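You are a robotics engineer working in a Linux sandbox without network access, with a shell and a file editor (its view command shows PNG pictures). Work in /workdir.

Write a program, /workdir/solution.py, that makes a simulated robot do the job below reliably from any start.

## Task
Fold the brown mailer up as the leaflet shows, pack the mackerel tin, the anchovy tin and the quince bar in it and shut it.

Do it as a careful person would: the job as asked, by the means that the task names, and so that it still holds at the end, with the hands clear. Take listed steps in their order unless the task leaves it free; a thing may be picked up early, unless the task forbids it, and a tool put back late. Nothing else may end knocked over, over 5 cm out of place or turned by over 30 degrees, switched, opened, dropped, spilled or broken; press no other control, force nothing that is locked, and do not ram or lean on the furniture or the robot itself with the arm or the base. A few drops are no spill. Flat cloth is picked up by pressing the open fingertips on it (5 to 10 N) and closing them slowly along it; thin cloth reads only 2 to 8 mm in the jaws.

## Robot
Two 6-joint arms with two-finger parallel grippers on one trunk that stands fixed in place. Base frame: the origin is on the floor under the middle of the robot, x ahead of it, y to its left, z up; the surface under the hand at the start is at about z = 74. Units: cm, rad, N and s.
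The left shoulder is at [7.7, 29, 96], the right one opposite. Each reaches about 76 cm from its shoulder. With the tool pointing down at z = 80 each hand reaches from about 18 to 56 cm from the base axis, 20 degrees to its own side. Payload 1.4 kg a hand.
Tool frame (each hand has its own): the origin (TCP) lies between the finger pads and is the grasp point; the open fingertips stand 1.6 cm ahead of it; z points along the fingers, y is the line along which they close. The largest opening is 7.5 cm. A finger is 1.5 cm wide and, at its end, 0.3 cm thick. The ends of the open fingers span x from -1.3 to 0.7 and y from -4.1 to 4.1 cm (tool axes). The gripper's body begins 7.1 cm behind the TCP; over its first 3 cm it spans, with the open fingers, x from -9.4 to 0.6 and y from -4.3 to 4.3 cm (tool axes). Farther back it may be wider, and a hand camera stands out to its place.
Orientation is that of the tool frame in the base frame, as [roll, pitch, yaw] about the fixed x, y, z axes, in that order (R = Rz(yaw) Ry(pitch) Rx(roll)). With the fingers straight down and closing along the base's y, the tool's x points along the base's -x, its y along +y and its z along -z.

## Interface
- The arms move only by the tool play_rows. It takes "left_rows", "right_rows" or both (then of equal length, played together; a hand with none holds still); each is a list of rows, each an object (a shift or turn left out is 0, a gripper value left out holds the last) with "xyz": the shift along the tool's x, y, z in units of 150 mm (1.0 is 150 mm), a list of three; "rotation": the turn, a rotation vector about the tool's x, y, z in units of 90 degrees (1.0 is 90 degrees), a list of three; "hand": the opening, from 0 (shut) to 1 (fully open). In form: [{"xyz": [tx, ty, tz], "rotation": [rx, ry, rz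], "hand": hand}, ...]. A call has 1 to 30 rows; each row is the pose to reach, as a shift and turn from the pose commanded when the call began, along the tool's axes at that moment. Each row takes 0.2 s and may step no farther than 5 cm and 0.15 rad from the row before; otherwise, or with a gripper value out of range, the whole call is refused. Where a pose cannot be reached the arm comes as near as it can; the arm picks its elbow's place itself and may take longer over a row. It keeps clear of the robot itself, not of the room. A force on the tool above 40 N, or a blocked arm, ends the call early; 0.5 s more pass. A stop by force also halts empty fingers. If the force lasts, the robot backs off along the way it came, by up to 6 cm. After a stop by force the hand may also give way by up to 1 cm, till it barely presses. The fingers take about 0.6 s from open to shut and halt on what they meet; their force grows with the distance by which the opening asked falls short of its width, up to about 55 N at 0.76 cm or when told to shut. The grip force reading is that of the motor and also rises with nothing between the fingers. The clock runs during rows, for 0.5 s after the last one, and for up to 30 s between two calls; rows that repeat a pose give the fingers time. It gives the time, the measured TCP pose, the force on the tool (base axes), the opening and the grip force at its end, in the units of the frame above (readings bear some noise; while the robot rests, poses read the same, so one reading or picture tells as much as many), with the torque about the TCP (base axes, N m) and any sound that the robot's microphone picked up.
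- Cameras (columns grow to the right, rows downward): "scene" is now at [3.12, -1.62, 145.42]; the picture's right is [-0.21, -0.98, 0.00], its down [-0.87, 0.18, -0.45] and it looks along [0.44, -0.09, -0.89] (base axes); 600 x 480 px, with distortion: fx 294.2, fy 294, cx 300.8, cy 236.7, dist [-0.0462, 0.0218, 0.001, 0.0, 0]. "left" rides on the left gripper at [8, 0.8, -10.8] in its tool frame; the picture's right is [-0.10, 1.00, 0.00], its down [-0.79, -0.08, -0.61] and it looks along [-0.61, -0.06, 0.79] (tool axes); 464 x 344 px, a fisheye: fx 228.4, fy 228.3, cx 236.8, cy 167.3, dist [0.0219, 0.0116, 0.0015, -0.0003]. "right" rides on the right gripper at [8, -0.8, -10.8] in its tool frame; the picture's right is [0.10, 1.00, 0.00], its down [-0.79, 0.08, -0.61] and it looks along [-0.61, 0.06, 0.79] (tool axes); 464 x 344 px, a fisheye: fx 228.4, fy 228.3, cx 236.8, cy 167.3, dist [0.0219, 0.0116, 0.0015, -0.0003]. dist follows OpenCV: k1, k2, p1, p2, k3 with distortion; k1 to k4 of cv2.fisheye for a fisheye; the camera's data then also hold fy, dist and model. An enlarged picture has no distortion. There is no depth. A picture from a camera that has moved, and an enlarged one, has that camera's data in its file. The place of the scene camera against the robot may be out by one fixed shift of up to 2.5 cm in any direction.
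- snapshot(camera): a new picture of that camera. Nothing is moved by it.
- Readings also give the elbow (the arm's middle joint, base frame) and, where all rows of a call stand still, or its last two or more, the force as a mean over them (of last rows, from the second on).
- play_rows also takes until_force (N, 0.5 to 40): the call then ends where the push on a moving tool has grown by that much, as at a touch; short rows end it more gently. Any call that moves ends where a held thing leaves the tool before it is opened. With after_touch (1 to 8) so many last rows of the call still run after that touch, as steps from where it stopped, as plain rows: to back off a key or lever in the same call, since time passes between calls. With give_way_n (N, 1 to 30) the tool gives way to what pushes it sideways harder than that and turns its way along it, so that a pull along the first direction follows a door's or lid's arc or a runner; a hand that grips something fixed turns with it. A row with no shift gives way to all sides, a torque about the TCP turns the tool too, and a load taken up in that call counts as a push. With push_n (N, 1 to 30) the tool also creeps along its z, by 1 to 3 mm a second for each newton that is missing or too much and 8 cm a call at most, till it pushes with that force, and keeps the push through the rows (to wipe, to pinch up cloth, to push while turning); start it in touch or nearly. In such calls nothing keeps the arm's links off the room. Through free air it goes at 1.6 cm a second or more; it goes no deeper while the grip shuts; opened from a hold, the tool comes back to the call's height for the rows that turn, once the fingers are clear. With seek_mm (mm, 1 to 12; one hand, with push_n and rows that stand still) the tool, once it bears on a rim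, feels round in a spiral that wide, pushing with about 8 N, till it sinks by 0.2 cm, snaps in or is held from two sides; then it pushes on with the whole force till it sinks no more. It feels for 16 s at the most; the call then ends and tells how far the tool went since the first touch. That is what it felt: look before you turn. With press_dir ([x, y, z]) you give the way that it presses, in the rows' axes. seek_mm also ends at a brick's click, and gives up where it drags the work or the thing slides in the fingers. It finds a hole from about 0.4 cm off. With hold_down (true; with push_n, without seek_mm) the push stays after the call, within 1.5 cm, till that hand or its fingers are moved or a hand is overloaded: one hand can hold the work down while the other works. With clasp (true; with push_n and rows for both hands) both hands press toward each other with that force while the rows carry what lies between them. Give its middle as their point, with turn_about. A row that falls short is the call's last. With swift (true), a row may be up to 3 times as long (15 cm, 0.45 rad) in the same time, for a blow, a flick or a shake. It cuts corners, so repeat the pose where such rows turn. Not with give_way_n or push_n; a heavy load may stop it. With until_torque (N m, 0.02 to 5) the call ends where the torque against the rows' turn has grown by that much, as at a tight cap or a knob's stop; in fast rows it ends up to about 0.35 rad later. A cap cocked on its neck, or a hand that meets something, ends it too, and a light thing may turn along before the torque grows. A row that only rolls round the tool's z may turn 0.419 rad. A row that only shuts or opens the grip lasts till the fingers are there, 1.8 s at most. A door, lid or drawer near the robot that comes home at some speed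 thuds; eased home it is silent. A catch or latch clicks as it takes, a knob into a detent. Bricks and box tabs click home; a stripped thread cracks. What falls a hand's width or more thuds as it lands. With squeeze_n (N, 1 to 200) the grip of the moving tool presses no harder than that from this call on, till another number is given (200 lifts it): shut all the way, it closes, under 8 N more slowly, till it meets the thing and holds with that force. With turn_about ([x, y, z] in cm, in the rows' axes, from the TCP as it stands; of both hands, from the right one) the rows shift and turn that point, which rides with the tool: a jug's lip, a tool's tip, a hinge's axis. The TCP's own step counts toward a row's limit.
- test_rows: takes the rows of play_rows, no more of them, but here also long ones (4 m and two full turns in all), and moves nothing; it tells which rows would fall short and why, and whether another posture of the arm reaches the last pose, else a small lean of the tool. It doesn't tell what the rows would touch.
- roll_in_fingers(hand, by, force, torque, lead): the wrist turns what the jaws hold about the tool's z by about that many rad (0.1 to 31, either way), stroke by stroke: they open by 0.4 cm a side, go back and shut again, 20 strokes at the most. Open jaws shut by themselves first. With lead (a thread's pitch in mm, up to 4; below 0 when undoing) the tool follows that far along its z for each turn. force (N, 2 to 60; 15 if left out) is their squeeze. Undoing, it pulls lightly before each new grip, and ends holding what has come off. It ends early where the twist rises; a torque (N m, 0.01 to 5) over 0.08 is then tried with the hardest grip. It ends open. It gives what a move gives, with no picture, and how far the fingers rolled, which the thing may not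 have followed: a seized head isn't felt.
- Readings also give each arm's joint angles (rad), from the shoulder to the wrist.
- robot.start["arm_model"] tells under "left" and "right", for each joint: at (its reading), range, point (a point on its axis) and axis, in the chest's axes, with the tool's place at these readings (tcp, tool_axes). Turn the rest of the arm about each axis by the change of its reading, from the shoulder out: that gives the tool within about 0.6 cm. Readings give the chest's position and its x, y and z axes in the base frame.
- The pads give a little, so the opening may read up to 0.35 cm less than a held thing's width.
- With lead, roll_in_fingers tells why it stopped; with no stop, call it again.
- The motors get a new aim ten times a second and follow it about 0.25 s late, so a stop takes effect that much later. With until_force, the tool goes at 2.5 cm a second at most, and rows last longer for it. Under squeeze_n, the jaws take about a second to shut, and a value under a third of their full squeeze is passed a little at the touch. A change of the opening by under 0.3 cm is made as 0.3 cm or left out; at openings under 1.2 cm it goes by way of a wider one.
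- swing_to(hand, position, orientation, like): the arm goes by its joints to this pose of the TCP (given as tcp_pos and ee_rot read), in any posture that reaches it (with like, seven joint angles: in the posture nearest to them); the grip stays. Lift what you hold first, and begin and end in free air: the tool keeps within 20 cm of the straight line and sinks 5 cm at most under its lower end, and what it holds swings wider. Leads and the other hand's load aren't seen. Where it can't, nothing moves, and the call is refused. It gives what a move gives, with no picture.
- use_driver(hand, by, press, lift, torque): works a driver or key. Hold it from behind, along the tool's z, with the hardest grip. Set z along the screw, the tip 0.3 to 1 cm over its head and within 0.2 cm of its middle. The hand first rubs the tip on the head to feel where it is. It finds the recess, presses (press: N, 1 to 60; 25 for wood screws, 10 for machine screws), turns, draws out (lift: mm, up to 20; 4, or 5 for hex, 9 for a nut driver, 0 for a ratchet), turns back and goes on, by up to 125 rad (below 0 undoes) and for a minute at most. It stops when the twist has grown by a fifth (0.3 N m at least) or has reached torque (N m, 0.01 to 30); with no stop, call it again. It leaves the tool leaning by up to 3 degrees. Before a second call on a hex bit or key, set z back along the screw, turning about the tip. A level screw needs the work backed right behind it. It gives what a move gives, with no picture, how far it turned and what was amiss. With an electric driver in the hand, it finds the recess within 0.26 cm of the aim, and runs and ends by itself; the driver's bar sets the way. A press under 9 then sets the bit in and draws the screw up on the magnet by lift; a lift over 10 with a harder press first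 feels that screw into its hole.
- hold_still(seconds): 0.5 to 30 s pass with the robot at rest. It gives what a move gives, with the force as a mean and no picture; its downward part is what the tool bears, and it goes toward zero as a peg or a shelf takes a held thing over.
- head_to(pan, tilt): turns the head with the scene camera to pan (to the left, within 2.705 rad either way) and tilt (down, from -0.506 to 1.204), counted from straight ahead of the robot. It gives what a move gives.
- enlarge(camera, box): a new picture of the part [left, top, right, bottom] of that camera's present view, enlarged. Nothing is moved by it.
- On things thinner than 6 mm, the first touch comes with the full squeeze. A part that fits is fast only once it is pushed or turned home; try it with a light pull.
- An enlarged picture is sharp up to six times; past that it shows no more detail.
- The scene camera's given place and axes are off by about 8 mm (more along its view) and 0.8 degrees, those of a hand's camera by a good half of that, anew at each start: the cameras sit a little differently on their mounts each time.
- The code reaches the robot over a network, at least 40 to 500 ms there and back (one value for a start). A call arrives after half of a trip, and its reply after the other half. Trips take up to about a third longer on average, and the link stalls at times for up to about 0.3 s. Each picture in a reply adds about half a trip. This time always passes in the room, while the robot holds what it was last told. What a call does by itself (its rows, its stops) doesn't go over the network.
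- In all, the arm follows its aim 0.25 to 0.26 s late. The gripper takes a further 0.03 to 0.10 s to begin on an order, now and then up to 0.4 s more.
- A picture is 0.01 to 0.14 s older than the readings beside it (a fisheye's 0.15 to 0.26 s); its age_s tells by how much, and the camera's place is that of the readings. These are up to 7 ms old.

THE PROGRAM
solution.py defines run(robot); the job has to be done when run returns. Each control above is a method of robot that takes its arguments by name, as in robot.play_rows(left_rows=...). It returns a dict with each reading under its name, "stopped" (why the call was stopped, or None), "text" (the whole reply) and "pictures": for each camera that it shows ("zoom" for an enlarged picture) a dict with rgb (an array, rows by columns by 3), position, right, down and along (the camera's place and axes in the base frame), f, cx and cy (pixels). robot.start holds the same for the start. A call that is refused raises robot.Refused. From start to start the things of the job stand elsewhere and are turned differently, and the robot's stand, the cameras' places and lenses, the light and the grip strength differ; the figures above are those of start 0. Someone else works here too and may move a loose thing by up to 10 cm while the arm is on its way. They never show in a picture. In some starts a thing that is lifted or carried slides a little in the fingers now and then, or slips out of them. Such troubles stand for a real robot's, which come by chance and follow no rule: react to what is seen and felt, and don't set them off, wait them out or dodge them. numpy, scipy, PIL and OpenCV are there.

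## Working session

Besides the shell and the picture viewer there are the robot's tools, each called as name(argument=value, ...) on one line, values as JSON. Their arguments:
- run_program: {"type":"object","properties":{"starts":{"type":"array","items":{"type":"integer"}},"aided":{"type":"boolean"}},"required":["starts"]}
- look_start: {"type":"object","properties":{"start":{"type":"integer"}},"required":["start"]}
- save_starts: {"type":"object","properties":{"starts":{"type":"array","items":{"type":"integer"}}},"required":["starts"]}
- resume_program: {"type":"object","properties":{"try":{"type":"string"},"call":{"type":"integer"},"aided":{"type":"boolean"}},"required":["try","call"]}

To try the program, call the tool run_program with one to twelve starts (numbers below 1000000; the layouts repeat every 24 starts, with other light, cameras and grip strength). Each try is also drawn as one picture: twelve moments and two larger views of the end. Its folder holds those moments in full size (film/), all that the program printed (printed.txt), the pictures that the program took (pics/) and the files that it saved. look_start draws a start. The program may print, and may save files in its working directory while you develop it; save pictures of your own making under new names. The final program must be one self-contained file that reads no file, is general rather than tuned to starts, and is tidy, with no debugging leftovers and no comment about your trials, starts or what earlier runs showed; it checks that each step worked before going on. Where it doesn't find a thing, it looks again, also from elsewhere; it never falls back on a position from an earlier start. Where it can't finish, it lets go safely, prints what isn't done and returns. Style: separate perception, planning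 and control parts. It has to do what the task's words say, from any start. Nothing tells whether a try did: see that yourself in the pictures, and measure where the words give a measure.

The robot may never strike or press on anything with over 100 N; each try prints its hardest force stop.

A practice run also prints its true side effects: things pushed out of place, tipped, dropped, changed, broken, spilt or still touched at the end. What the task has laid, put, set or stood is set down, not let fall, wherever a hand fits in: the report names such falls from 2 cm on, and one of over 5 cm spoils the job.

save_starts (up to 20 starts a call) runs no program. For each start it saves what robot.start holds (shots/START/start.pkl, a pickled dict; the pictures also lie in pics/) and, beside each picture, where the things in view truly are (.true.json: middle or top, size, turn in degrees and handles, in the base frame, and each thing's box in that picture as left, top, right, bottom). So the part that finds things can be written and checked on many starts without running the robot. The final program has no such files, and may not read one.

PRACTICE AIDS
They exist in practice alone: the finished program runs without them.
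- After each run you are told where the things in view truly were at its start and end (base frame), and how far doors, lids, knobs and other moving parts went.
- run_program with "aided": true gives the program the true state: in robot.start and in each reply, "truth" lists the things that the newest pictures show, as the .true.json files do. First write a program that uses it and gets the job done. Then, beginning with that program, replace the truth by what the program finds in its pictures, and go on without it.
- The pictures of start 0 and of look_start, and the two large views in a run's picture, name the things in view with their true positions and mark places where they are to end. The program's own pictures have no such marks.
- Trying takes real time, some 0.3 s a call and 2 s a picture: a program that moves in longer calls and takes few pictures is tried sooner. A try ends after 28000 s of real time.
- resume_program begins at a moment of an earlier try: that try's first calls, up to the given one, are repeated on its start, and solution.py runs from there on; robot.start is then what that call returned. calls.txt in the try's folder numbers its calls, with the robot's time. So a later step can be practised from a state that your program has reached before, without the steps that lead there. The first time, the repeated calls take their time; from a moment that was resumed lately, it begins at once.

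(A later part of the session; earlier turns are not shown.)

run_program(starts=[47,29,28,33,40], aided=true)

```text
start 47: the program ran to its end; ended at 700 s after 334 calls; force stops 1, the hardest at 40 N; side effects: none; picture: runs/085_start47/film.png
truly, at the start (base frame, cm): brown mailer middle [43.9, 2.1, 74.1], turned 170.0 degrees; mackerel tin middle [63.2, 33.2, 75.0], turned 96.0 degrees; brown mailer inside top [43.8, 1.7, 74.3], turned 170.0 degrees; anchovy tin middle [47.4, 36.6, 74.9], turned -20.0 degrees; quince bar middle [51.7, -30.6, 74.9], turned 93.0 degrees; brown mailer right front ear middle [32.9, 13.7, 74.1], turned to -0.0 degrees (shut 90.0, open 0.0); brown mailer right wall top middle [27.2, 5.2, 74.1], turned to 0.0 degrees (shut 90.0, open 0.0); brown mailer right inner wall middle [23.8, 5.8, 74.1], turned to 0.0 degrees (shut 90.0, open 0.0); brown mailer right outer wall middle [30.6, 4.5, 74.1], turned to -0.0 degrees (shut 90.0, open 0.0); brown mailer front wall middle [45.6, 11.5, 74.1], turned to 0.0 degrees (shut 90.0, open 0.0); brown mailer tuck flap middle [38.8, -25.4, 74.1], turned to -0.0 degrees (shut 90.0, open 0.0); brown mailer right back ear middle [29.5, -4.8, 74.1], turned to 0.0 degrees (shut 90.0, open 0.0); brown mailer back wall middle [42.2, -7.3, 74.1], turned to -0.0 degrees (shut 90.0, open 0.0); brown mailer lid middle [40.5, -16.5, 74.1], turned to 0.0 degrees (shut 90.0, open 0.0); brown mailer left front ear middle [58.2, 9.1, 74.1], turned to -0.0 degrees (shut 90.0, open 0.0); brown mailer right lid wing middle [29.1, -14.6, 74.1], turned to 0.0 degrees (shut 90.0, open 0.0)
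truly, at the end (base frame, cm): brown mailer middle [42.2, 2.5, 74.1], turned -89.0 degrees; mackerel tin middle [57.7, 48.2, 75.0], turned 114.0 degrees; brown mailer inside top [42.6, 2.5, 74.3], turned -89.0 degrees; anchovy tin middle [47.7, 41.0, 74.9], turned 18.0 degrees; quince bar middle [50.1, -38.4, 74.9], turned 169.0 degrees; brown mailer left wall top middle [42.1, 12.5, 80.5], turned to 80.2 degrees (shut 90.0, open 0.0); brown mailer left lid wing middle [48.9, 14.1, 86.8], turned to 0.3 degrees (shut 90.0, open 0.0); brown mailer left front ear middle [38.5, 12.4, 77.2], turned to 89.6 degrees (shut 90.0, open 0.0); brown mailer left outer wall middle [42.1, 12.8, 77.3], turned to 89.6 degrees (shut 90.0, open 0.0); brown mailer left inner wall middle [42.1, 12.1, 77.5], turned to 99.1 degrees (shut 90.0, open 0.0); brown mailer left back ear middle [45.7, 12.5, 77.3], turned to 89.6 degrees (shut 90.0, open 0.0); brown mailer right wall top middle [42.3, -7.5, 80.6], turned to 73.6 degrees (shut 90.0, open 0.0); brown mailer right lid wing middle [49.2, -9.0, 86.8], turned to -0.6 degrees (shut 90.0, open 0.0); brown mailer right front ear middle [38.7, -7.6, 77.2], turned to 89.6 degrees (shut 90.0, open 0.0); brown mailer right outer wall middle [42.3, -7.9, 77.3], turned to 89.8 degrees (shut 90.0, open 0.0); brown mailer right inner wall middle [42.3, -7.2, 77.5], turned to 105.5 degrees (shut 90.0, open 0.0)
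truly, parts that move: brown mailer right front ear turns from 90 (shut) to 0 (open) degrees: -0 at the start, -28.8 to 172 on the way, 89.6 at the end; brown mailer right wall top turns from 90 (shut) to 0 (open) degrees: 0 at the start, -5.5 to 90.2 on the way, 73.6 at the end; brown mailer right inner wall turns from 90 (shut) to 0 (open) degrees: 0 at the start, -0.6 to 108.3 on the way, 105.5 at the end; brown mailer right outer wall turns from 90 (shut) to 0 (open) degrees: -0 at the start, -0.1 to 90.4 on the way, 89.8 at the end; brown mailer front wall turns from 90 (shut) to 0 (open) degrees: 0 at the start, 0 to 149.3 on the way, 89.3 at the end; brown mailer tuck flap turns from 90 (shut) to 0 (open) degrees: -0 at the start, -1.9 to 1.3 on the way, -1.2 at the end; brown mailer right back ear turns from 90 (shut) to 0 (open) degrees: 0 at the start, -26.9 to 170.9 on the way, 89.6 at the end; brown mailer back wall turns from 90 (shut) to 0 (open) degrees: -0 at the start, -0 to 148.6 on the way, 87.9 at the end
140 Trying to raise the front wall: the left fingers stand 0.0 cm apart, which does not fit the front wall.
240 Trying to lock the right wall: stopped in row 16 (right hand): the force on the tool passed its limit at 40 N (the readings are from after the stop); the commanded pose is now the measured one.
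330 Stopped: could not pack the mackerel tin. Not done: packing the goods, shutting the lid.

start 29: the program ran to its end; ended at 419 s after 253 calls; force stops 1, the hardest at 57 N; side effects: none; picture: runs/085_start29/film.png
truly, at the start (base frame, cm): brown mailer middle [39.7, -11.9, 74.1], turned -98.0 degrees; mackerel tin middle [59.6, 15.2, 75.0], turned -54.0 degrees; brown mailer inside top [40.1, -11.9, 74.3], turned -98.0 degrees; anchovy tin middle [41.6, 21.6, 74.9], turned -57.0 degrees; quince bar middle [48.9, -50.0, 74.9], turned 161.0 degrees; brown mailer left front ear middle [32.2, 2.2, 74.1], turned to -0.0 degrees (shut 90.0, open 0.0); brown mailer right front ear middle [28.6, -23.3, 74.1], turned to -0.0 degrees (shut 90.0, open 0.0); brown mailer front wall middle [30.3, -10.6, 74.1], turned to 0.0 degrees (shut 90.0, open 0.0); brown mailer right outer wall middle [37.9, -25.2, 74.1], turned to 0.0 degrees (shut 90.0, open 0.0); brown mailer left outer wall middle [41.6, 1.5, 74.1], turned to 0.0 degrees (shut 90.0, open 0.0); brown mailer left wall top middle [42.1, 4.9, 74.1], turned to 0.0 degrees (shut 90.0, open 0.0); brown mailer right wall top middle [37.4, -28.7, 74.1], turned to 0.0 degrees (shut 90.0, open 0.0); brown mailer left inner wall middle [42.6, 8.3, 74.1], turned to 0.0 degrees (shut 90.0, open 0.0); brown mailer right inner wall middle [36.9, -32.1, 74.1], turned to 0.0 degrees (shut 90.0, open 0.0); brown mailer right back ear middle [47.3, -25.9, 74.1], turned to 0.0 degrees (shut 90.0, open 0.0); brown mailer back wall middle [49.2, -13.2, 74.1], turned to -0.0 degrees (shut 90.0, open 0.0)
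truly, at the end (base frame, cm): brown mailer middle [39.6, 11.3, 74.1], turned -160.0 degrees; mackerel tin middle [38.2, 49.0, 75.0], turned 32.0 degrees; brown mailer inside top [39.7, 10.9, 74.3], turned -160.0 degrees; anchovy tin middle [47.9, 40.4, 74.9], turned 16.0 degrees; quince bar middle [48.9, -50.0, 74.9], turned 161.0 degrees; brown mailer front wall middle [37.0, 18.4, 77.0], turned to 67.4 degrees (shut 90.0, open 0.0); brown mailer right front ear middle [24.8, 14.2, 76.8], turned to -7.2 degrees (shut 90.0, open 0.0); brown mailer left front ear middle [48.9, 23.1, 76.8], turned to -7.2 degrees (shut 90.0, open 0.0); brown mailer right outer wall middle [26.9, 6.6, 74.2], turned to 0.0 degrees (shut 90.0, open 0.0); brown mailer left outer wall middle [52.3, 16.0, 74.2], turned to 0.0 degrees (shut 90.0, open 0.0); brown mailer right wall top middle [23.7, 5.4, 74.2], turned to 0.1 degrees (shut 90.0, open 0.0); brown mailer right lid wing middle [32.1, -1.6, 86.4], turned to 0.1 degrees (shut 90.0, open 0.0); brown mailer left wall top middle [55.5, 17.2, 74.2], turned to 0.1 degrees (shut 90.0, open 0.0); brown mailer lid middle [42.9, 2.4, 86.3], turned to 1.2 degrees (shut 90.0, open 0.0); brown mailer right inner wall middle [20.5, 4.2, 74.2], turned to -0.1 degrees (shut 90.0, open 0.0); brown mailer back wall middle [42.1, 4.5, 77.2], turned to 75.3 degrees (shut 90.0, open 0.0)
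truly, parts that move: brown mailer left front ear turns from 90 (shut) to 0 (open) degrees: -0 at the start, -22.4 to 0.1 on the way, -7.2 at the end; brown mailer right front ear turns from 90 (shut) to 0 (open) degrees: -0 at the start, -22.4 to 0.1 on the way, -7.2 at the end; brown mailer front wall turns from 90 (shut) to 0 (open) degrees: 0 at the start, -0.2 to 144.7 on the way, 67.4 at the end; brown mailer right outer wall turns from 90 (shut) to 0 (open) degrees: 0 at the start, -0.1 to 1.1 on the way, 0 at the end; brown mailer left outer wall turns from 90 (shut) to 0 (open) degrees: 0 at the start, 0 to 1.2 on the way, 0 at the end; brown mailer left wall top turns from 90 (shut) to 0 (open) degrees: 0 at the start, -0.1 to 0.3 on the way, 0.1 at the end; brown mailer right wall top turns from 90 (shut) to 0 (open) degrees: 0 at the start, 0 to 0.1 on the way, 0.1 at the end; brown mailer left inner wall turns from 90 (shut) to 0 (open) degrees: 0 at the start, 0 to 0.2 on the way, 0.1 at the end
194 Trying to raise the back wall: stopped in row 4 (left hand): the held thing left the tool; the commanded pose is now the measured one.
209 Trying to raise the back wall: stopped in row 5 (left hand): the held thing left the tool; the commanded pose is now the measured one.
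223 Trying to raise the back wall: stopped in row 4 (left hand): the held thing left the tool; the commanded pose is now the measured one.
244 Trying to raise the back wall: stopped in row 15 (right hand): the force on the tool passed its limit at 57 N (the readings are from after the stop); the commanded pose is now the measured one.
251 Stopped: could not raise the back wall. Not done: folding the mailer, packing the goods, shutting the lid.

start 28: the program ran to its end; ended at 816 s after 371 calls; force stops 1, the hardest at 40 N; side effects: none; picture: runs/085_start28/film.png
truly, at the start (base frame, cm): brown mailer middle [41.0, 2.1, 74.1], turned -90.0 degrees; mackerel tin middle [31.1, 48.3, 75.0], turned -151.0 degrees; brown mailer inside top [41.4, 2.1, 74.3], turned -90.0 degrees; anchovy tin middle [63.3, 25.9, 74.9], turned 11.0 degrees; quince bar middle [45.6, -37.4, 74.9], turned 110.0 degrees; brown mailer left inner wall middle [41.1, 22.5, 74.1], turned to 0.0 degrees (shut 90.0, open 0.0); brown mailer left wall top middle [41.1, 19.1, 74.1], turned to 0.0 degrees (shut 90.0, open 0.0); brown mailer left outer wall middle [41.1, 15.6, 74.1], turned to 0.0 degrees (shut 90.0, open 0.0); brown mailer right front ear middle [31.6, -10.7, 74.1], turned to -0.0 degrees (shut 90.0, open 0.0); brown mailer left front ear middle [31.7, 15.0, 74.1], turned to -0.0 degrees (shut 90.0, open 0.0); brown mailer front wall middle [31.5, 2.1, 74.1], turned to 0.0 degrees (shut 90.0, open 0.0); brown mailer left back ear middle [50.5, 14.9, 74.1], turned to 0.0 degrees (shut 90.0, open 0.0); brown mailer right outer wall middle [41.0, -11.4, 74.1], turned to 0.0 degrees (shut 90.0, open 0.0); brown mailer right wall top middle [41.0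, -14.9, 74.1], turned to 0.0 degrees (shut 90.0, open 0.0); brown mailer right inner wall middle [41.0, -18.3, 74.1], turned to 0.0 degrees (shut 90.0, open 0.0); brown mailer right back ear middle [50.4, -10.8, 74.1], turned to 0.0 degrees (shut 90.0, open 0.0)
truly, at the end (base frame, cm): brown mailer middle [41.6, -1.7, 74.1], turned -93.0 degrees; mackerel tin middle [31.1, 48.3, 75.0], turned -151.0 degrees; brown mailer inside top [42.0, -1.7, 74.3], turned -93.0 degrees; anchovy tin middle [50.2, 41.2, 74.9], turned 12.0 degrees; quince bar middle [45.6, -37.4, 74.9], turned 110.0 degrees; brown mailer left inner wall middle [42.6, 18.7, 74.2], turned to -0.5 degrees (shut 90.0, open 0.0); brown mailer right lid wing middle [47.9, -13.6, 86.8], turned to 0.1 degrees (shut 90.0, open 0.0); brown mailer right wall top middle [41.0, -11.7, 80.5], turned to 80.0 degrees (shut 90.0, open 0.0); brown mailer left wall top middle [42.4, 15.3, 74.2], turned to -0.4 degrees (shut 90.0, open 0.0); brown mailer right outer wall middle [41.0, -12.0, 77.3], turned to 89.6 degrees (shut 90.0, open 0.0); brown mailer right inner wall middle [41.0, -11.3, 77.5], turned to 99.2 degrees (shut 90.0, open 0.0); brown mailer left front ear middle [38.4, 9.5, 77.2], turned to 69.6 degrees (shut 90.0, open 0.0); brown mailer left outer wall middle [42.3, 11.8, 74.2], turned to 0.4 degrees (shut 90.0, open 0.0); brown mailer left lid wing middle [49.1, 9.5, 86.8], turned to 0.0 degrees (shut 90.0, open 0.0); brown mailer left back ear middle [45.7, 8.1, 77.3], turned to 88.9 degrees (shut 90.0, open 0.0); brown mailer front wall middle [35.2, -1.4, 77.3], turned to 90.1 degrees (shut 90.0, open 0.0)
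truly, parts that move: brown mailer left inner wall turns from 90 (shut) to 0 (open) degrees: 0 at the start, -0.6 to 0.8 on the way, -0.5 at the end; brown mailer left wall top turns from 90 (shut) to 0 (open) degrees: 0 at the start, -0.9 to 1 on the way, -0.4 at the end; brown mailer left outer wall turns from 90 (shut) to 0 (open) degrees: 0 at the start, -2.1 to 3.9 on the way, 0.4 at the end; brown mailer right front ear turns from 90 (shut) to 0 (open) degrees: -0 at the start, -28.2 to 172 on the way, 89.6 at the end; brown mailer left front ear turns from 90 (shut) to 0 (open) degrees: -0 at the start, -28.2 to 172 on the way, 69.6 at the end; brown mailer front wall turns from 90 (shut) to 0 (open) degrees: 0 at the start, 0 to 149 on the way, 90.1 at the end; brown mailer left back ear turns from 90 (shut) to 0 (open) degrees: 0 at the start, -31.7 to 172 on the way, 88.9 at the end; brown mailer right outer wall turns from 90 (shut) to 0 (open) degrees: 0 at the start, 0 to 90.4 on the way, 89.6 at the end
134 Trying to raise the front wall: the left fingers stand 0.0 cm apart, which does not fit the front wall.
150 Trying to raise the front wall: the left fingers stand 0.0 cm apart, which does not fit the front wall.
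183 Trying to raise the back wall: stopped in row 3 (left hand): the force on the tool passed its limit at 40 N (the readings are from after the stop); the commanded pose is now the measured one.
369 Stopped: could not lock the left wall. Not done: folding the mailer, packing the goods, shutting the lid.

start 33: the program ran to its end; ended at 706 s after 365 calls; force stops 1, the hardest at 46 N; side effects: none; picture: runs/085_start33/film.png
truly, at the start (base frame, cm): brown mailer middle [51.2, -0.8, 74.1], turned 128.0 degrees; mackerel tin middle [74.0, 9.0, 75.0], turned -155.0 degrees; brown mailer inside top [50.9, -1.1, 74.3], turned 128.0 degrees; anchovy tin middle [46.6, 27.8, 74.9], turned 113.0 degrees; quince bar middle [52.6, -44.1, 74.9], turned 29.0 degrees; brown mailer lid middle [36.4, -12.5, 74.1], turned to -0.0 degrees (shut 90.0, open 0.0); brown mailer right lid wing middle [29.1, -3.6, 74.1], turned to 0.0 degrees (shut 90.0, open 0.0); brown mailer tuck flap middle [29.3, -18.1, 74.1], turned to -0.0 degrees (shut 90.0, open 0.0); brown mailer right inner wall middle [38.6, 15.2, 74.1], turned to 0.0 degrees (shut 90.0, open 0.0); brown mailer right wall top middle [40.7, 12.5, 74.1], turned to 0.0 degrees (shut 90.0, open 0.0); brown mailer right back ear middle [35.9, 3.4, 74.1], turned to 0.0 degrees (shut 90.0, open 0.0); brown mailer right outer wall middle [42.9, 9.8, 74.1], turned to 0.0 degrees (shut 90.0, open 0.0); brown mailer back wall middle [43.7, -6.7, 74.1], turned to -0.0 degrees (shut 90.0, open 0.0); brown mailer left lid wing middle [43.4, -21.7, 74.1], turned to 0.0 degrees (shut 90.0, open 0.0); brown mailer right front ear middle [50.7, 15.1, 74.1], turned to -0.0 degrees (shut 90.0, open 0.0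); brown mailer left back ear middle [51.8, -16.7, 74.1], turned to 0.0 degrees (shut 90.0, open 0.0)
truly, at the end (base frame, cm): brown mailer middle [41.4, 2.6, 74.1], turned -92.0 degrees; mackerel tin middle [68.8, 15.2, 76.7], turned -156.0 degrees; brown mailer inside top [41.8, 2.6, 74.3], turned -92.0 degrees; anchovy tin middle [48.5, 41.9, 74.9], turned -164.0 degrees; quince bar middle [52.6, -44.1, 74.9], turned 29.0 degrees; brown mailer left inner wall middle [42.0, 23.0, 74.3], turned to 0.6 degrees (shut 90.0, open 0.0); brown mailer left wall top middle [41.9, 19.5, 74.2], turned to 0.8 degrees (shut 90.0, open 0.0); brown mailer right inner wall middle [41.0, -13.1, 79.4], turned to 34.3 degrees (shut 90.0, open 0.0); brown mailer left front ear middle [37.9, 12.8, 77.4], turned to 87.5 degrees (shut 90.0, open 0.0); brown mailer right wall top middle [40.9, -14.0, 76.1], turned to 58.2 degrees (shut 90.0, open 0.0); brown mailer left outer wall middle [41.8, 16.1, 74.2], turned to 0.6 degrees (shut 90.0, open 0.0); brown mailer left lid wing middle [49.6, 13.9, 86.7], turned to 0.1 degrees (shut 90.0, open 0.0); brown mailer left back ear middle [45.6, 12.6, 77.5], turned to 86.2 degrees (shut 90.0, open 0.0); brown mailer right outer wall middle [41.0, -10.8, 75.0], turned to 14.8 degrees (shut 90.0, open 0.0); brown mailer right lid wing middle [48.9, -9.2, 86.7], turned to 0.4 degrees (shut 90.0, open 0.0); brown mailer right front ear middle [37.3, -7.3, 77.4], turned to 89.3 degrees (shut 90.0, open 0.0)
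truly, parts that move: brown mailer lid turns from 90 (shut) to 0 (open) degrees: -0 at the start, -11.6 to 10 on the way, 0.4 at the end; brown mailer right lid wing turns from 90 (shut) to 0 (open) degrees: 0 at the start, 0 to 0.5 on the way, 0.4 at the end; brown mailer tuck flap turns from 90 (shut) to 0 (open) degrees: -0 at the start, -2.9 to 1.3 on the way, -1.1 at the end; brown mailer right inner wall turns from 90 (shut) to 0 (open) degrees: 0 at the start, -1.2 to 59.6 on the way, 34.3 at the end; brown mailer right wall top turns from 90 (shut) to 0 (open) degrees: 0 at the start, -4.9 to 98.9 on the way, 58.2 at the end; brown mailer right back ear turns from 90 (shut) to 0 (open) degrees: 0 at the start, -30.2 to 172 on the way, 88.5 at the end; brown mailer right outer wall turns from 90 (shut) to 0 (open) degrees: 0 at the start, -10 to 89 on the way, 14.8 at the end; brown mailer back wall turns from 90 (shut) to 0 (open) degrees: -0 at the start, -0 to 149.9 on the way, 83.3 at the end
292 Trying to lock the right wall: stopped in row 14 (right hand): the force on the tool passed its limit at 46 N (the readings are from after the stop); the commanded pose is now the measured one.
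363 Stopped: could not lock the right wall. Not done: folding the mailer, packing the goods, shutting the lid.

start 40: the program ran to its end; ended at 718 s after 333 calls; force stops 1, the hardest at 40 N; side effects: prize box front is still touched; picture: runs/085_start40/film.png
truly, at the start (base frame, cm): brown mailer middle [46.2, -7.2, 74.1], turned 74.0 degrees; mackerel tin middle [65.2, 44.5, 75.0], turned -81.0 degrees; brown mailer inside top [45.8, -7.1, 74.3], turned 74.0 degrees; anchovy tin middle [44.6, 27.7, 74.9], turned -33.0 degrees; quince bar middle [46.8, -36.6, 74.9], turned -74.0 degrees; brown mailer left lid wing middle [24.7, -12.9, 74.1], turned to 0.0 degrees (shut 90.0, open 0.0); brown mailer lid middle [28.0, -1.9, 74.1], turned to -0.0 degrees (shut 90.0, open 0.0); brown mailer left back ear middle [33.6, -16.9, 74.1], turned to 0.0 degrees (shut 90.0, open 0.0); brown mailer back wall middle [37.0, -4.5, 74.1], turned to -0.0 degrees (shut 90.0, open 0.0); brown mailer tuck flap middle [19.4, 0.6, 74.1], turned to -0.0 degrees (shut 90.0, open 0.0); brown mailer right lid wing middle [31.2, 9.2, 74.1], turned to 0.0 degrees (shut 90.0, open 0.0); brown mailer left outer wall middle [42.4, -20.2, 74.1], turned to 0.0 degrees (shut 90.0, open 0.0); brown mailer left wall top middle [41.5, -23.5, 74.1], turned to 0.0 degrees (shut 90.0, open 0.0); brown mailer right back ear middle [40.8, 7.8, 74.1], turned to 0.0 degrees (shut 90.0, open 0.0); brown mailer left inner wall middle [40.5, -26.8, 74.1], turned to 0.0 degrees (shut 90.0, open 0.0); brown mailer right outer wall middle [50.0, 5.7, 74.1], turned to 0.0 degrees (shut 90.0, open 0.0)
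truly, at the end (base frame, cm): brown mailer middle [26.5, 45.8, 84.9], turned -1.0 degrees; mackerel tin middle [66.1, 45.3, 75.0], turned -69.0 degrees; anchovy tin middle [27.5, 68.5, 74.9], turned 137.0 degrees; quince bar middle [46.8, -36.6, 74.9], turned -74.0 degrees; brown mailer front wall middle [29.7, 41.4, 91.9], turned to 44.3 degrees (shut 90.0, open 0.0); brown mailer left front ear middle [20.7, 44.5, 96.0], turned to 89.4 degrees (shut 90.0, open 0.0); brown mailer left outer wall middle [14.3, 46.1, 90.6], turned to -0.2 degrees (shut 90.0, open 0.0); brown mailer right front ear middle [40.1, 43.6, 86.9], turned to 58.8 degrees (shut 90.0, open 0.0); brown mailer left back ear middle [17.1, 52.4, 88.2], turned to 88.8 degrees (shut 90.0, open 0.0); brown mailer left wall top middle [11.2, 46.2, 92.1], turned to 0.5 degrees (shut 90.0, open 0.0); brown mailer back wall middle [25.1, 53.2, 81.5], turned to 64.1 degrees (shut 90.0, open 0.0); brown mailer left inner wall middle [8.1, 46.3, 93.6], turned to 0.4 degrees (shut 90.0, open 0.0); brown mailer right outer wall middle [38.9, 45.9, 79.5], turned to 8.3 degrees (shut 90.0, open 0.0); brown mailer right back ear middle [36.2, 52.1, 79.1], turned to 67.7 degrees (shut 90.0, open 0.0); brown mailer right wall top middle [42.2, 46.2, 78.4], turned to 11.9 degrees (shut 90.0, open 0.0); brown mailer lid middle [26.5, 62.2, 84.0], turned to -0.3 degrees (shut 90.0, open 0.0)
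truly, parts that move: brown mailer left lid wing turns from 90 (shut) to 0 (open) degrees: 0 at the start, 0 to 0.7 on the way, 0.7 at the end; brown mailer lid turns from 90 (shut) to 0 (open) degrees: -0 at the start, -8.2 to 10 on the way, -0.3 at the end; brown mailer left back ear turns from 90 (shut) to 0 (open) degrees: 0 at the start, -20 to 172 on the way, 88.8 at the end; brown mailer back wall turns from 90 (shut) to 0 (open) degrees: -0 at the start, -0 to 145.9 on the way, 64.1 at the end; brown mailer tuck flap turns from 90 (shut) to 0 (open) degrees: -0 at the start, -1.4 to 1.3 on the way, -1.3 at the end; brown mailer right lid wing turns from 90 (shut) to 0 (open) degrees: 0 at the start, -1.5 to 0.1 on the way, -1.4 at the end; brown mailer left outer wall turns from 90 (shut) to 0 (open) degrees: 0 at the start, -0.2 to 3.8 on the way, -0.2 at the end; brown mailer left wall top turns from 90 (shut) to 0 (open) degrees: 0 at the start, 0 to 0.7 on the way, 0.5 at the end
160 Trying to raise the front wall: the left fingers stand 0.0 cm apart, which does not fit the front wall.
280 Trying to lock the right wall: the left fingers stand 0.0 cm apart, which does not fit the front wall.
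324 Trying to lock the right wall: stopped in row 16 (right hand): the force on the tool passed its limit at 40 N (the readings are from after the stop); the commanded pose is now the measured one.
325 While backing off: a hand fell short of its aim
331 Stopped: could not lock the right wall. Not done: folding the mailer, packing the goods, shutting the lid.
```

```bash
cd /workdir; dev/lg 085_start47 128 158 150 | grep -v "== "; echo; dev/lg 085_start47 222 256 150
```

```text
132 lift_front_edge0 |r 2.1,9.7,2.6 d-0.4,0.2,0.6
133 lift_front_edge1 |r 2.8,10.5,-0.1 d0.3,1.0,-0.4
134 lift_front_edge2 |l 2.5,-14.2,1.6
135 lift_front_edge3 |l 3.0,-14.2,0.1
136 lift_front_edge4 |l 3.0,-12.8,0.1 |r 2.8,10.4,-0.0 d0.3,0.9,-0.3
137 lift_front_edge5 |l 3.0,-3.1,14.4 d0.5,1.7,-1.0
138 lift_front_edge6 |l 2.5,-6.1,16.9 |r 2.8,10.5,-0.1 d0.3,1.0,-0.4
139 take_front_edge0 |l 2.6,-9.9,2.6
140 take_front_edge1 |l 2.5,-9.2,3.4
!! Trying to raise the front wall: the left fingers stand 0.0 cm apart, which does not fit the front wall.
142 move0 |l 2.8,-24.6,12.4
145 move0 |r 2.1,23.8,9.8
148 lift_front_edge0 |r 3.7,9.5,2.5
149 lift_front_edge1 box 39.6,12.5,178 z0.2 t-2 |r 4.3,10.4,-0.1 d0.3,1.0,-0.4
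150 lift_front_edge2 |l 3.8,-14.5,1.6
151 lift_front_edge3 |l 4.3,-14.5,0.1
152 lift_front_edge4 |l 4.4,-12.7,0.1 |r 4.4,10.2,-0.0 d0.4,0.8,-0.3
153 lift_front_edge5 box 39.5,10.1,178 z5.1 t-52 F=7 B=52 rt=-6 |l 4.4,-6.8,14.0 d0.4,0.5,-1.4
154 lift_front_edge6 box 39.6,12.4,178 z1.5 t-14 F=1 B=14 rt=-0 |l 4.4,-6.4,17.1 |r 4.4,10.3,-0.1 d0.4,1.0,-0.4
155 take_front_edge0 |l 2.6,-10.1,2.5 d0.1,-0.3,-0.5
156 take_front_edge1 box 39.6,12.3,178 z1.8 t-17 F=17 B=17 |l 2.6,-8.1,4.4 d0.1,1.4,1.2 w0.59
157 take_front_edge2 box 39.7,12.6,178 z1.8 t-17 |r 3.9,11.9,6.2 d-0.2,-0.1,-0.5
158 take_front_edge3 |r 10.8,54.9,20.1

222 grip_front2 F=89 |l -3.1,-6.3,3.6 w0.23
223 right_wall0 |r 10.5,3.0,8.7 w6.51
224 right_wall1 |r 10.9,2.7,6.7 w6.47
225 right_wall2 B=92 |r 10.9,0.2,5.3 d0.3,-0.8,-0.3 w2.89
226 right_wall3 box 39.3,0.8,-90 B=86 |r 10.7,1.2,10.1 w4.49
229 reach_under_side0 |r 27.0,-1.1,11.0
230 reach_under_side1 box 39.5,0.9,-89 z1.8 t-8 F=84 lo=4 |l -3.5,-6.1,5.9 w0.23
231 reach_under_side2 B=83 |r 20.6,-1.8,0.9
232 reach_under_side3 box 39.5,1.1,-90 F=88 lo=1 ro=10 rt=6 ri=5 |l -3.1,-6.5,3.5 w0.23
234 roll_side0 ro=87 |r 10.4,-0.9,10.0
235 roll_side1 ro=90 rt=22 ri=13 |r 7.9,-1.6,10.2 d-0.8,-0.6,0.6 w1.48 |l -2.9,-6.5,3.6 w0.23
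236 roll_side2 rt=68 ri=28 |r 5.0,-1.6,6.4 d0.1,-0.6,-0.2 w6.63 |l -3.3,-6.3,3.6 w0.23
237 roll_side3 rt=90 ri=59 |r 10.2,-1.5,2.0 w3.55
238 roll_side4 rt=72 ri=99 |r 10.1,-1.5,1.6 d-0.4,-0.4,0.1 w1.56
239 lock_side0 |r 9.6,-1.4,1.7 w1.48
   stop stopped in row 16 (right hand): the force on the tool passed its limit at 40 N (the readin
240 lock_side1 rt=69 ri=108 |r 9.7,-1.8,0.5 w1.17
!! Trying to lock the right wall: stopped in row 16 (right hand): the force on the tool passed its limit at 40 N (the readings are from after the stop
241 let_go0 box 40.2,1.3,-91 z0.5 t-3 rt=72 |l -4.2,-5.1,14.1 d1.9,2.1,3.2 w1.76
242 move0 |l -14.1,-5.2,16.1 d2.0,2.2,2.2 w1.76
244 let_go0 box 40.3,1.0,-90 |r 9.9,-5.2,7.9 w2.38
245 move0 |r 19.5,-4.8,11.3 w2.38
== lock the left wall (call 247, 500s)
248 grip_front0 |r 3.2,-6.2,3.8 w3.78
249 grip_front1 |r 3.2,-6.4,3.8 w0.23
250 grip_front2 |r 3.4,-6.3,3.7 w0.23
251 reach_under_side0 |l -27.1,-1.2,11.2
252 reach_under_side1 box 40.2,1.2,-90 z1.8 t-9 F=85 |r 3.7,-5.9,5.9 w0.23
253 reach_under_side2 |l -20.4,-1.2,0.8
254 reach_under_side3 box 40.5,0.9,-90 F=89 lo=12 lt=6 li=6 |r 3.5,-6.5,3.5 w0.23
256 roll_side0 lo=89 |l -10.6,-1.1,10.0
```

```bash
cd /workdir && dev/lg 085_start47 260 285 130 | grep -v "slide0\|slide3"; echo; grep -h "lift_front_edge[45]" runs/085_start{29,28,33,40}/log.txt runs/083_start{23,4,5}/log.txt | sed 's/lift_front_edge//; s/|r.*//' | cut -c1-95
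```

```text
261 roll_side4 lt=70 li=107 |l -10.5,-2.5,0.6 d-0.0,-1.3,-0.9 w1.29
262 lock_side0 li=111 |l -10.1,-2.4,0.6 d-0.0,-1.1,-1.2 w0.9
263 lock_side1 lt=73 li=107 |l -10.6,-3.1,0.1 d-0.5,-1.8,-0.9 w0.9
264 lock_side2 |l -10.5,-1.5,1.8 w1.64
265 lock_side0 lt=76 li=104 |l -10.1,-1.6,1.7 w0.9
   heard click, click
266 lock_side1 lt=80 li=100 |l -10.6,-2.3,0.8 d-0.4,-1.0,-0.2 w0.9
267 lock_side2 |l -10.5,-1.3,2.0 w1.6
269 let_go0 box 42.2,2.5,-89 |r 6.5,-6.4,14.9 d-2.2,1.9,3.4 w3.35
== pack the mackerel tin (call 271, 571s)
   good m None None
276 slide1 |l -29.8,20.5,2.0 d0.2,-0.9,-0.0
277 slide2 m:58.5,52.1,1.0,115 |l -49.0,16.1,2.2 d0.2,0.7,0.2
   good m None None
   good m None err 0.1,-0.5,-7.0
284 slide1 |l -48.2,17.0,2.2 d0.6,-0.3,0.2
285 slide2 m:54.3,52.0,1.0,116 |l -48.1,12.3,2.1 d0.1,0.7,0.1

175 4 |l 2.9,-13.5,0.2 d0.4,-0.8,0.2 
176 5 box 39.5,10.1,-177 z4.4 t-44 F=13 B=43 |l 3.0,-9.0,14.4 d0.5,-2.5,-1.0 
130 4 |l 2.8,-12.7,0.0 
131 5 |l 3.1,-3.1,14.4 d0.6,1.7,-1.0 
146 4 |l 4.4,-12.6,-0.0 
147 5 box 38.6,9.6,-178 z4.9 t-50 F=9 B=50 rt=-23 |l 4.4,-7.3,14.2 d0.5,-0.2,-1.2 
162 4 |l -2.4,-12.1,0.0 
163 5 box 39.5,8.9,179 z5.3 t-56 F=4 B=56 |l -2.0,-5.7,13.5 d0.6,1.5,-1.9 
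195 4 |l 2.7,-12.2,0.1 
196 5 box 39.0,10.0,177 z4.5 t-46 F=8 B=46 ro=-10 rt=-5 |l 2.7,-7.8,14.4 d0.1,-1.0,-1.0 
156 4 |l 2.9,-12.6,0.1 
157 5 |l 3.3,-3.0,14.4 d0.8,1.7,-1.1 
172 4 |l 4.3,-12.5,0.1 
173 5 box 38.7,9.9,178 z5.0 t-51 F=9 B=51 rt=-16 |l 4.3,-6.9,14.3 d0.4,0.3,-1.2 
136 4 |l 2.9,-12.7,0.1 
137 5 box 40.4,11.7,176 z0.2 t-2 |l 3.4,-2.9,14.1 d0.9,1.9,-1.4 
153 4 |l 4.2,-12.6,0.1 
154 5 box 40.2,9.1,176 z5.2 t-54 F=6 B=54 |l 4.5,-6.4,13.9 d0.5,1.1,-1.5 
130 4 |l 2.9,-12.7,0.0 
131 5 box 38.9,11.7,-178 z0.5 t-5 B=5 |l 3.3,-3.0,14.4 d0.8,1.7,-1.0 
149 4 box 39.1,6.9,-178 z0.6 t-6 F=40 |l 3.6,-9.0,0.4 d-0.4,3.7,0.4 
150 5 F=35 |l 4.5,-3.3,14.3 d0.5,1.5,-1.1 
175 4 |l 2.9,-13.5,0.1 d0.4,-0.8,0.1 
176 5 box 39.6,10.0,-176 z4.5 t-45 F=13 B=44 |l 2.9,-8.8,14.4 d0.4,-2.2,-1.0 
```

```bash
cd /workdir && sed -i 's/grep -v " rest0 |\\| let_go0 |"/grep -Ev "^[0-9]+ [a-z_]+[0-9] ( ?\\|[lr] [-0-9.,]+( w[0-9.]+)? ?)+$"/' dev/lg && cat dev/lg | tail -1; grep "let_go0" runs/083_start23/log.txt | cut -c1-110 | sed -n 4,9p; dev/lg 085_start33 200 292 140
```

```text
awk -v a=$2 -v b=$3 '{if($1~/^[0-9]+$/)n=$1; if(n>=a&&n<=b)print}' $f | grep -Ev "^[0-9]+ [a-z_]+[0-9] ( ?\|[lr] [-0-9.,]+( w[0-9.]+)? ?)+$" | sed 's/ *$//' | cut -c1-${4:-165}
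185 let_go0 |l 3.1,-7.8,11.9 d-0.2,-0.2,-0.6 w3.33 
192 let_go0 F=81 |r 4.2,-7.3,11.8 d0.3,-0.0,-0.7 w3.33 
241 let_go0 |r 10.7,-4.5,9.9 d0.2,-0.2,-0.6 w3.3 
242 let_go0 |l -7.4,-6.7,10.9 d-0.1,-0.3,-0.5 w3.33 
261 let_go0 |l -10.8,-4.7,9.9 d-0.2,-0.3,-0.7 w3.3 
262 let_go0 |r 7.3,-6.6,11.0 w3.33 
202 take_front_edge4 box 39.4,12.6,177 z0.6 t-6 F=52 |l 3.0,-8.5,5.1 w0.22
204 fold_front_wall0 box 39.6,13.4,176 z0.2 t-2 |l 2.5,-8.5,4.4 w0.22
205 fold_front_wall1 box 38.6,19.4,175 F=135 |l 2.5,-2.8,3.6 w0.22
206 fold_front_wall2 F=150 lfe=-31 rfe=-31 |l 2.4,-1.9,2.1 d-0.1,0.7,-0.2 w0.22
207 fold_front_wall3 box 39.7,15.3,177 F=87 lfe=-13 rfe=-13 |l 2.3,-6.4,5.0 d-0.5,-0.4,-0.2 w0.22
209 slide_box0 box 37.4,7.0,179 z0.2 t-2 |l 2.4,-6.3,5.2 w0.22
== raise the back wall (call 210, 281s)
212 reach_under_lid0 box 37.5,7.3,179 B=20 |r 1.5,27.6,4.6
213 let_go0 |l 2.7,-6.2,10.2 d0.2,-0.2,-0.6 w2.3
214 hold_base0 box 37.5,7.5,179 |l 1.3,-1.7,2.4
216 hold_base2 F=66 lfe=-10 |l 1.5,-2.5,0.1 d-0.1,-1.0,-0.2
218 fold_back_wall0 B=74 Ld=10 |r 1.3,9.6,15.6 d-0.2,0.2,0.7
219 fold_back_wall1 B=136 Ld=-12 Tk=-3 |r 1.3,2.3,4.6 d-0.2,-0.5,0.9
220 fold_back_wall2 B=140 Ld=-0 lbe=-7 rbe=-7 |l 1.2,-21.1,8.2
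221 fold_back_wall3 B=150 lbe=-30 rbe=-30 |r 1.5,1.4,3.3 d-0.1,-0.1,1.7
222 fold_back_wall4 box 37.5,7.8,179 B=86 lbe=-15 rbe=-15 |r 1.5,18.3,7.5
== turn the box (call 224, 313s)
227 grip_front2 F=84 |l 3.2,-6.4,3.7 w0.25
228 slide_box0 box 39.6,3.4,-121 B=82 |l 3.7,-6.7,3.7 w0.25
229 let_go0 |l 3.6,-8.0,11.8 d-0.4,-0.2,-0.7 w3.33
232 grip_front0 |r 3.1,-7.0,3.9 d-0.2,-0.3,0.5 w3.81
235 slide_box0 box 39.3,0.5,-91 |r 3.3,-6.7,3.7 d-0.7,0.2,0.1 w0.22
236 let_go0 |r 4.2,-7.6,11.7 d0.3,0.1,-0.8 w3.33
== fold the left ears in (call 238, 344s)
239 press0 |r 4.3,-1.3,2.6 d-0.2,0.2,0.6
240 press1 |r 5.1,-2.2,0.4 d0.6,-0.7,0.1
241 fold_ear0 |l -12.1,10.9,3.3 d-0.1,0.4,0.7
242 fold_ear1 B=72 lbe=168 |l -6.0,6.3,3.2 d-0.2,0.3,0.6
243 fold_ear2 lbe=87 |l -14.0,0.6,7.5 d-0.0,-0.4,-0.5
245 fold_ear1 F=71 lfe=171 |l -6.3,-6.3,2.5 d-0.4,-0.5,-0.1
246 fold_ear2 lfe=88 |l -14.1,-1.2,7.4 d-0.2,-0.3,-0.6
== fold the right ears in (call 250, 378s)
251 press0 |l -4.3,-1.3,2.7 d0.2,0.2,0.7
252 press1 |l -5.1,-2.3,0.3 d-0.6,-0.8,0.0
253 fold_ear0 |r 12.1,11.2,3.4 d0.1,0.3,0.8
254 fold_ear1 B=63 rbe=172 |r 5.8,7.0,3.3 d-0.1,0.7,0.7
255 fold_ear2 rbe=89 |r 13.9,1.1,7.4 d-0.1,-0.3,-0.6
257 fold_ear1 F=66 rfe=172 |r 6.3,-6.6,2.6
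258 fold_ear2 rfe=89 |r 13.9,-1.7,7.4 d0.0,-0.3,-0.6
== lock the right wall (call 262, 412s)
265 grip_front2 F=89 |l -3.4,-6.5,3.5 w0.22
268 right_wall2 B=92 |r 10.8,0.6,5.5 w2.83
269 right_wall3 B=85 |r 10.6,1.3,10.0 w4.45
273 reach_under_side1 box 39.5,0.9,-92 z1.0 t-9 F=81 B=82 |l -3.2,-6.2,6.0 w0.34
274 reach_under_side2 box 39.7,3.1,-89 z0.9 t-5 F=87 ro=3 |r 23.9,-1.6,0.5 d1.1,0.5,-0.7
275 reach_under_side3 box 39.6,3.1,-88 F=90 ro=0 rt=2 |l -3.3,-6.7,3.7 d-2.2,-0.2,0.3 w0.25
277 roll_side0 rt=6 ri=18 |r 10.2,-1.2,10.1
278 roll_side1 |r 7.8,-2.0,9.9 d-1.0,-1.0,0.2 w1.51 |l -3.2,-6.7,3.7 w0.25
279 roll_side2 |r 5.8,-2.4,5.2 d0.9,-1.4,-1.5 w6.61 |l -3.6,-6.5,3.6 w0.25
280 roll_side3 rfe=99 |r 9.6,-1.7,1.4 d-0.9,-0.7,-0.5 w3.39
281 roll_side4 rfe=103 |r 9.7,-2.3,0.5 d-0.8,-1.3,-1.0 w1.34
282 lock_side0 rfe=92 |r 10.1,-2.1,0.6 d0.1,-1.1,-1.2 w0.25
283 lock_side1 |r 10.5,-2.8,0.0 d0.5,-1.8,-1.0 w0.25
284 lock_side2 rfe=100 |r 9.4,-0.4,2.5 d-1.1,0.6,0.3 w1.57
285 lock_side0 rfe=96 |r 9.5,-0.5,2.3 d-0.5,0.5,0.5 w0.39
286 lock_side1 rfe=90 |r 10.5,-1.4,0.3 d0.5,-0.4,-0.7 w0.28
287 lock_side2 rfe=99 |r 9.5,-0.3,2.5 d-1.0,0.7,0.3 w1.57
288 lock_side0 rfe=91 |r 9.9,-0.7,2.1 w0.25
289 lock_side1 |r 10.5,-1.4,0.8 d0.5,-0.4,-0.2 w0.25
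290 lock_side2 rfe=97 |r 9.6,-0.2,2.5 d-0.9,0.8,0.3 w1.54
291 lock_side0 |r 9.4,-0.3,2.4 d-0.6,0.7,0.6 w0.39
   stop stopped in row 14 (right hand): the force on the tool passed its limit at 46 N (the readin
292 lock_side1 B=86 rfe=90 rbe=83 |r 10.3,-1.7,0.6 w0.22
!! Trying to lock the right wall: stopped in row 14 (right hand): the force on the tool passed its limit at 46 N (the readings are from afte
```

```bash
cd /workdir && dev/lg 085_start28 148 150 120; dev/lg 085_start28 180 183 120; dev/lg 085_start28 238 292 120 | grep -v "press\|grip_front"| head -34
```

```text
148 lift_front_edge6 F=1 |l 4.1,-8.8,16.9 |r 4.1,8.0,0.0 d0.2,0.9,-0.3
!! Trying to raise the front wall: the left fingers stand 0.0 cm apart, which does not fit the front wall.
180 let_go0 box 38.1,7.6,180 z0.2 t-2 B=21 |l 2.7,-6.7,10.3 d0.3,-0.1,-0.5 w2.3
181 hold_base0 |l 1.1,-1.7,2.5 d-0.5,0.1,0.5
182 hold_base1 box 38.1,7.6,180 |l 1.6,-2.2,0.2
   stop stopped in row 3 (left hand): the force on the tool passed its limit at 40 N (the readings
183 hold_base2 F=72 |l 1.7,-2.0,0.5
!! Trying to raise the back wall: stopped in row 3 (left hand): the force on the tool passed its limit at 40 N (the read
238 fold_ear2 rbe=89 ri=2 |r 13.9,1.0,7.4 d-0.0,-0.3,-0.6
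240 fold_ear1 F=66 rfe=172 |r 6.4,-6.7,2.4 d0.6,-0.3,-0.2
241 fold_ear2 rfe=90 |r 14.0,-1.9,7.4 d0.1,-0.4,-0.6
== lock the right wall (call 245, 434s)
251 right_wall2 B=92 rbe=92 |r 10.9,0.7,5.6 w2.94
252 right_wall3 B=87 rbe=89 |r 10.6,1.1,9.9 d-0.0,-0.4,-0.5 w4.42
256 reach_under_side1 box 40.1,0.5,-91 z1.9 t-9 F=83 B=84 lo=4 |l -3.4,-6.3,6.1 w0.25
258 reach_under_side3 box 40.0,0.7,-91 F=89 lo=1 ro=12 rt=-1 ri=6 |l -3.2,-6.6,3.5 w0.25
260 roll_side0 ro=87 rt=7 |r 10.6,-1.1,10.0
261 roll_side1 ro=90 rt=24 ri=13 |r 8.2,-1.8,10.0 d-0.7,-0.8,0.4 w1.51 |l -2.9,-6.6,3.6 w0.25
262 roll_side2 rt=78 ri=16 |r 5.1,-1.6,6.4 d0.2,-0.6,-0.3 w6.64 |l -3.3,-6.4,3.5 w0.25
263 roll_side3 rt=95 ri=55 |r 10.4,-1.5,2.1 w3.39
   stop stopped in row 7 (right hand): the held thing left the tool; the commanded pose is now the
   stop stopped in row 1 (right hand): the held thing left the tool; the commanded pose is now the
266 roll_side4 rt=70 ri=109 |r 10.4,-2.3,0.7 d-0.1,-1.2,-0.8 w1.34
267 lock_side0 |r 10.0,-2.1,0.8 d0.0,-1.0,-1.0 w0.9
   heard click, click
268 lock_side1 B=87 rt=80 ri=100 |r 10.3,-2.7,0.1 d0.3,-1.6,-0.9 w0.9
270 let_go0 |r 10.8,-4.8,10.0 d0.2,-0.2,-0.6 w3.3
271 let_go0 box 42.0,-1.3,-93 |l -6.9,-6.9,14.6 d2.0,1.9,3.2 w3.33
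272 rest0 |r 41.2,-12.9,19.9 w3.3 |l -41.1,-15.6,17.8 d1.3,1.7,-2.2 w3.33
== lock the left wall (call 273, 503s)
277 reach_under_side0 |l -25.0,0.9,13.4 d2.1,2.2,2.4
278 reach_under_side1 box 41.8,-1.1,-93 z2.2 t-6 |r 3.7,-6.1,6.0 w0.25
279 reach_under_side2 lo=-2 |l -16.8,2.7,4.1 d3.5,3.5,2.9
280 reach_under_side3 box 41.8,-1.6,-93 |r 3.3,-6.5,3.6 w0.25
282 roll_side0 |l -8.1,1.1,14.8 d2.6,2.1,4.7
283 roll_side1 |l -5.4,0.1,14.7 d3.4,1.1,5.0 w1.51 |r 3.1,-6.5,3.7 w0.25
284 roll_side2 |l -2.8,0.4,10.5 d2.2,1.4,3.8 w6.61 |r 3.4,-6.4,3.6 w0.25
285 roll_side3 |l -6.1,1.6,6.4 d4.3,2.6,4.5 w3.39
286 roll_side4 |l -6.0,0.8,5.0 d4.4,1.8,3.5 w1.34
287 lock_side0 |l -5.9,1.8,6.0 d4.0,2.8,4.2
288 lock_side1 lfe=59 |l -7.9,-3.1,0.4 d2.0,-2.1,-0.6
289 lock_side2 lfe=70 |l -6.0,2.6,7.4 d4.3,3.6,5.2 w1.6
```

```bash
cd /workdir && dev/lg 085_start40 180 262 125 | grep "front_wall[23]\|back_wall[34]\|right_wall[23]\|under_side\|roll_side\|lock_side1" | head -22; echo; dev/lg 085_start29 184 194 125
```

```text
183 fold_front_wall2 F=150 B=12 lfe=-30 rfe=-30 |l 2.3,-2.6,1.9 d-0.1,0.7,-0.5 w0.24
184 fold_front_wall3 box 39.2,14.8,176 z0.2 t-2 F=86 lfe=-13 rfe=-13 |l 2.1,-6.9,4.6 w0.19
198 fold_back_wall3 B=146 lbe=-20 rbe=-20 |r 1.4,2.4,2.6 d0.0,0.8,0.9
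199 fold_back_wall4 box 37.8,8.0,180 B=83 lfe=-10 lbe=-9 rbe=-9 |r 1.6,18.7,7.5
245 right_wall2 B=92 rbe=92 |r 10.7,0.5,5.5 w2.88
246 right_wall3 B=84 rbe=89 |r 10.6,1.0,9.9 d0.0,-0.4,-0.4 w4.49
250 reach_under_side1 box 40.2,0.5,-91 z1.8 t-8 F=83 B=81 lo=4 |l -3.5,-6.3,5.9 w0.24
252 reach_under_side3 box 40.1,0.6,-91 F=89 lo=1 ro=10 rt=4 ri=5 |l -3.4,-6.7,3.4 w0.24
254 roll_side0 ro=87 |r 10.6,-1.1,10.0
255 roll_side1 ro=90 rt=22 ri=13 |r 8.1,-1.8,10.2 d-0.7,-0.8,0.5 w1.49 |l -3.1,-6.7,3.4 w0.24
256 roll_side2 rbe=96 rt=71 ri=25 |r 5.2,-1.7,6.5 d0.3,-0.7,-0.2 w6.62 |l -3.4,-6.6,3.4 w0.24
257 roll_side3 rbe=91 rt=66 ri=87 |r 10.3,-1.3,2.0 w3.26
259 roll_side4 ri=110 |r 10.3,-1.6,1.1 d-0.3,-0.5,-0.4 w1.13
261 lock_side1 rt=69 |r 10.0,-2.2,-0.0 d-0.1,-1.1,-1.0 w0.91

184 fold_front_wall0 box 39.9,12.7,-177 z1.0 t-9 |l 2.4,-8.7,4.4 w0.22
185 fold_front_wall1 box 38.3,17.1,174 z0.4 t-4 F=131 |l 2.6,-5.3,3.2 w0.22
186 fold_front_wall2 box 38.2,16.7,177 F=145 lfe=-22 rfe=-22 |l 2.6,-4.7,1.8 d0.3,0.7,-0.6 w0.31
187 fold_front_wall3 box 39.3,13.5,-180 z0.8 t-5 F=80 lfe=-8 rfe=-8 |l 2.4,-7.5,4.3 d0.1,-0.1,-0.8 w0.22
189 slide_box0 box 38.1,7.4,-180 z1.1 t-10 F=75 |l 2.5,-7.3,5.2 w0.22
== raise the back wall (call 190, 290s)
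192 reach_under_lid0 box 38.1,8.6,-179 z1.1 t-10 F=78 B=21 |r 1.8,29.1,4.4 d-0.2,1.0,-0.7
193 let_go0 box 38.1,9.0,-179 z0.9 t-8 F=82 |l 2.6,-6.3,10.2 d0.3,-0.4,-0.6 w2.32
   stop stopped in row 4 (left hand): the held thing left the tool; the commanded pose is now the
194 hold_base0 box 38.6,9.0,-180 z0.2 t-2 B=15 |l 1.7,-0.8,2.7
!! Trying to raise the back wall: stopped in row 4 (left hand): the held thing left the tool; the commanded pose is now the m
```

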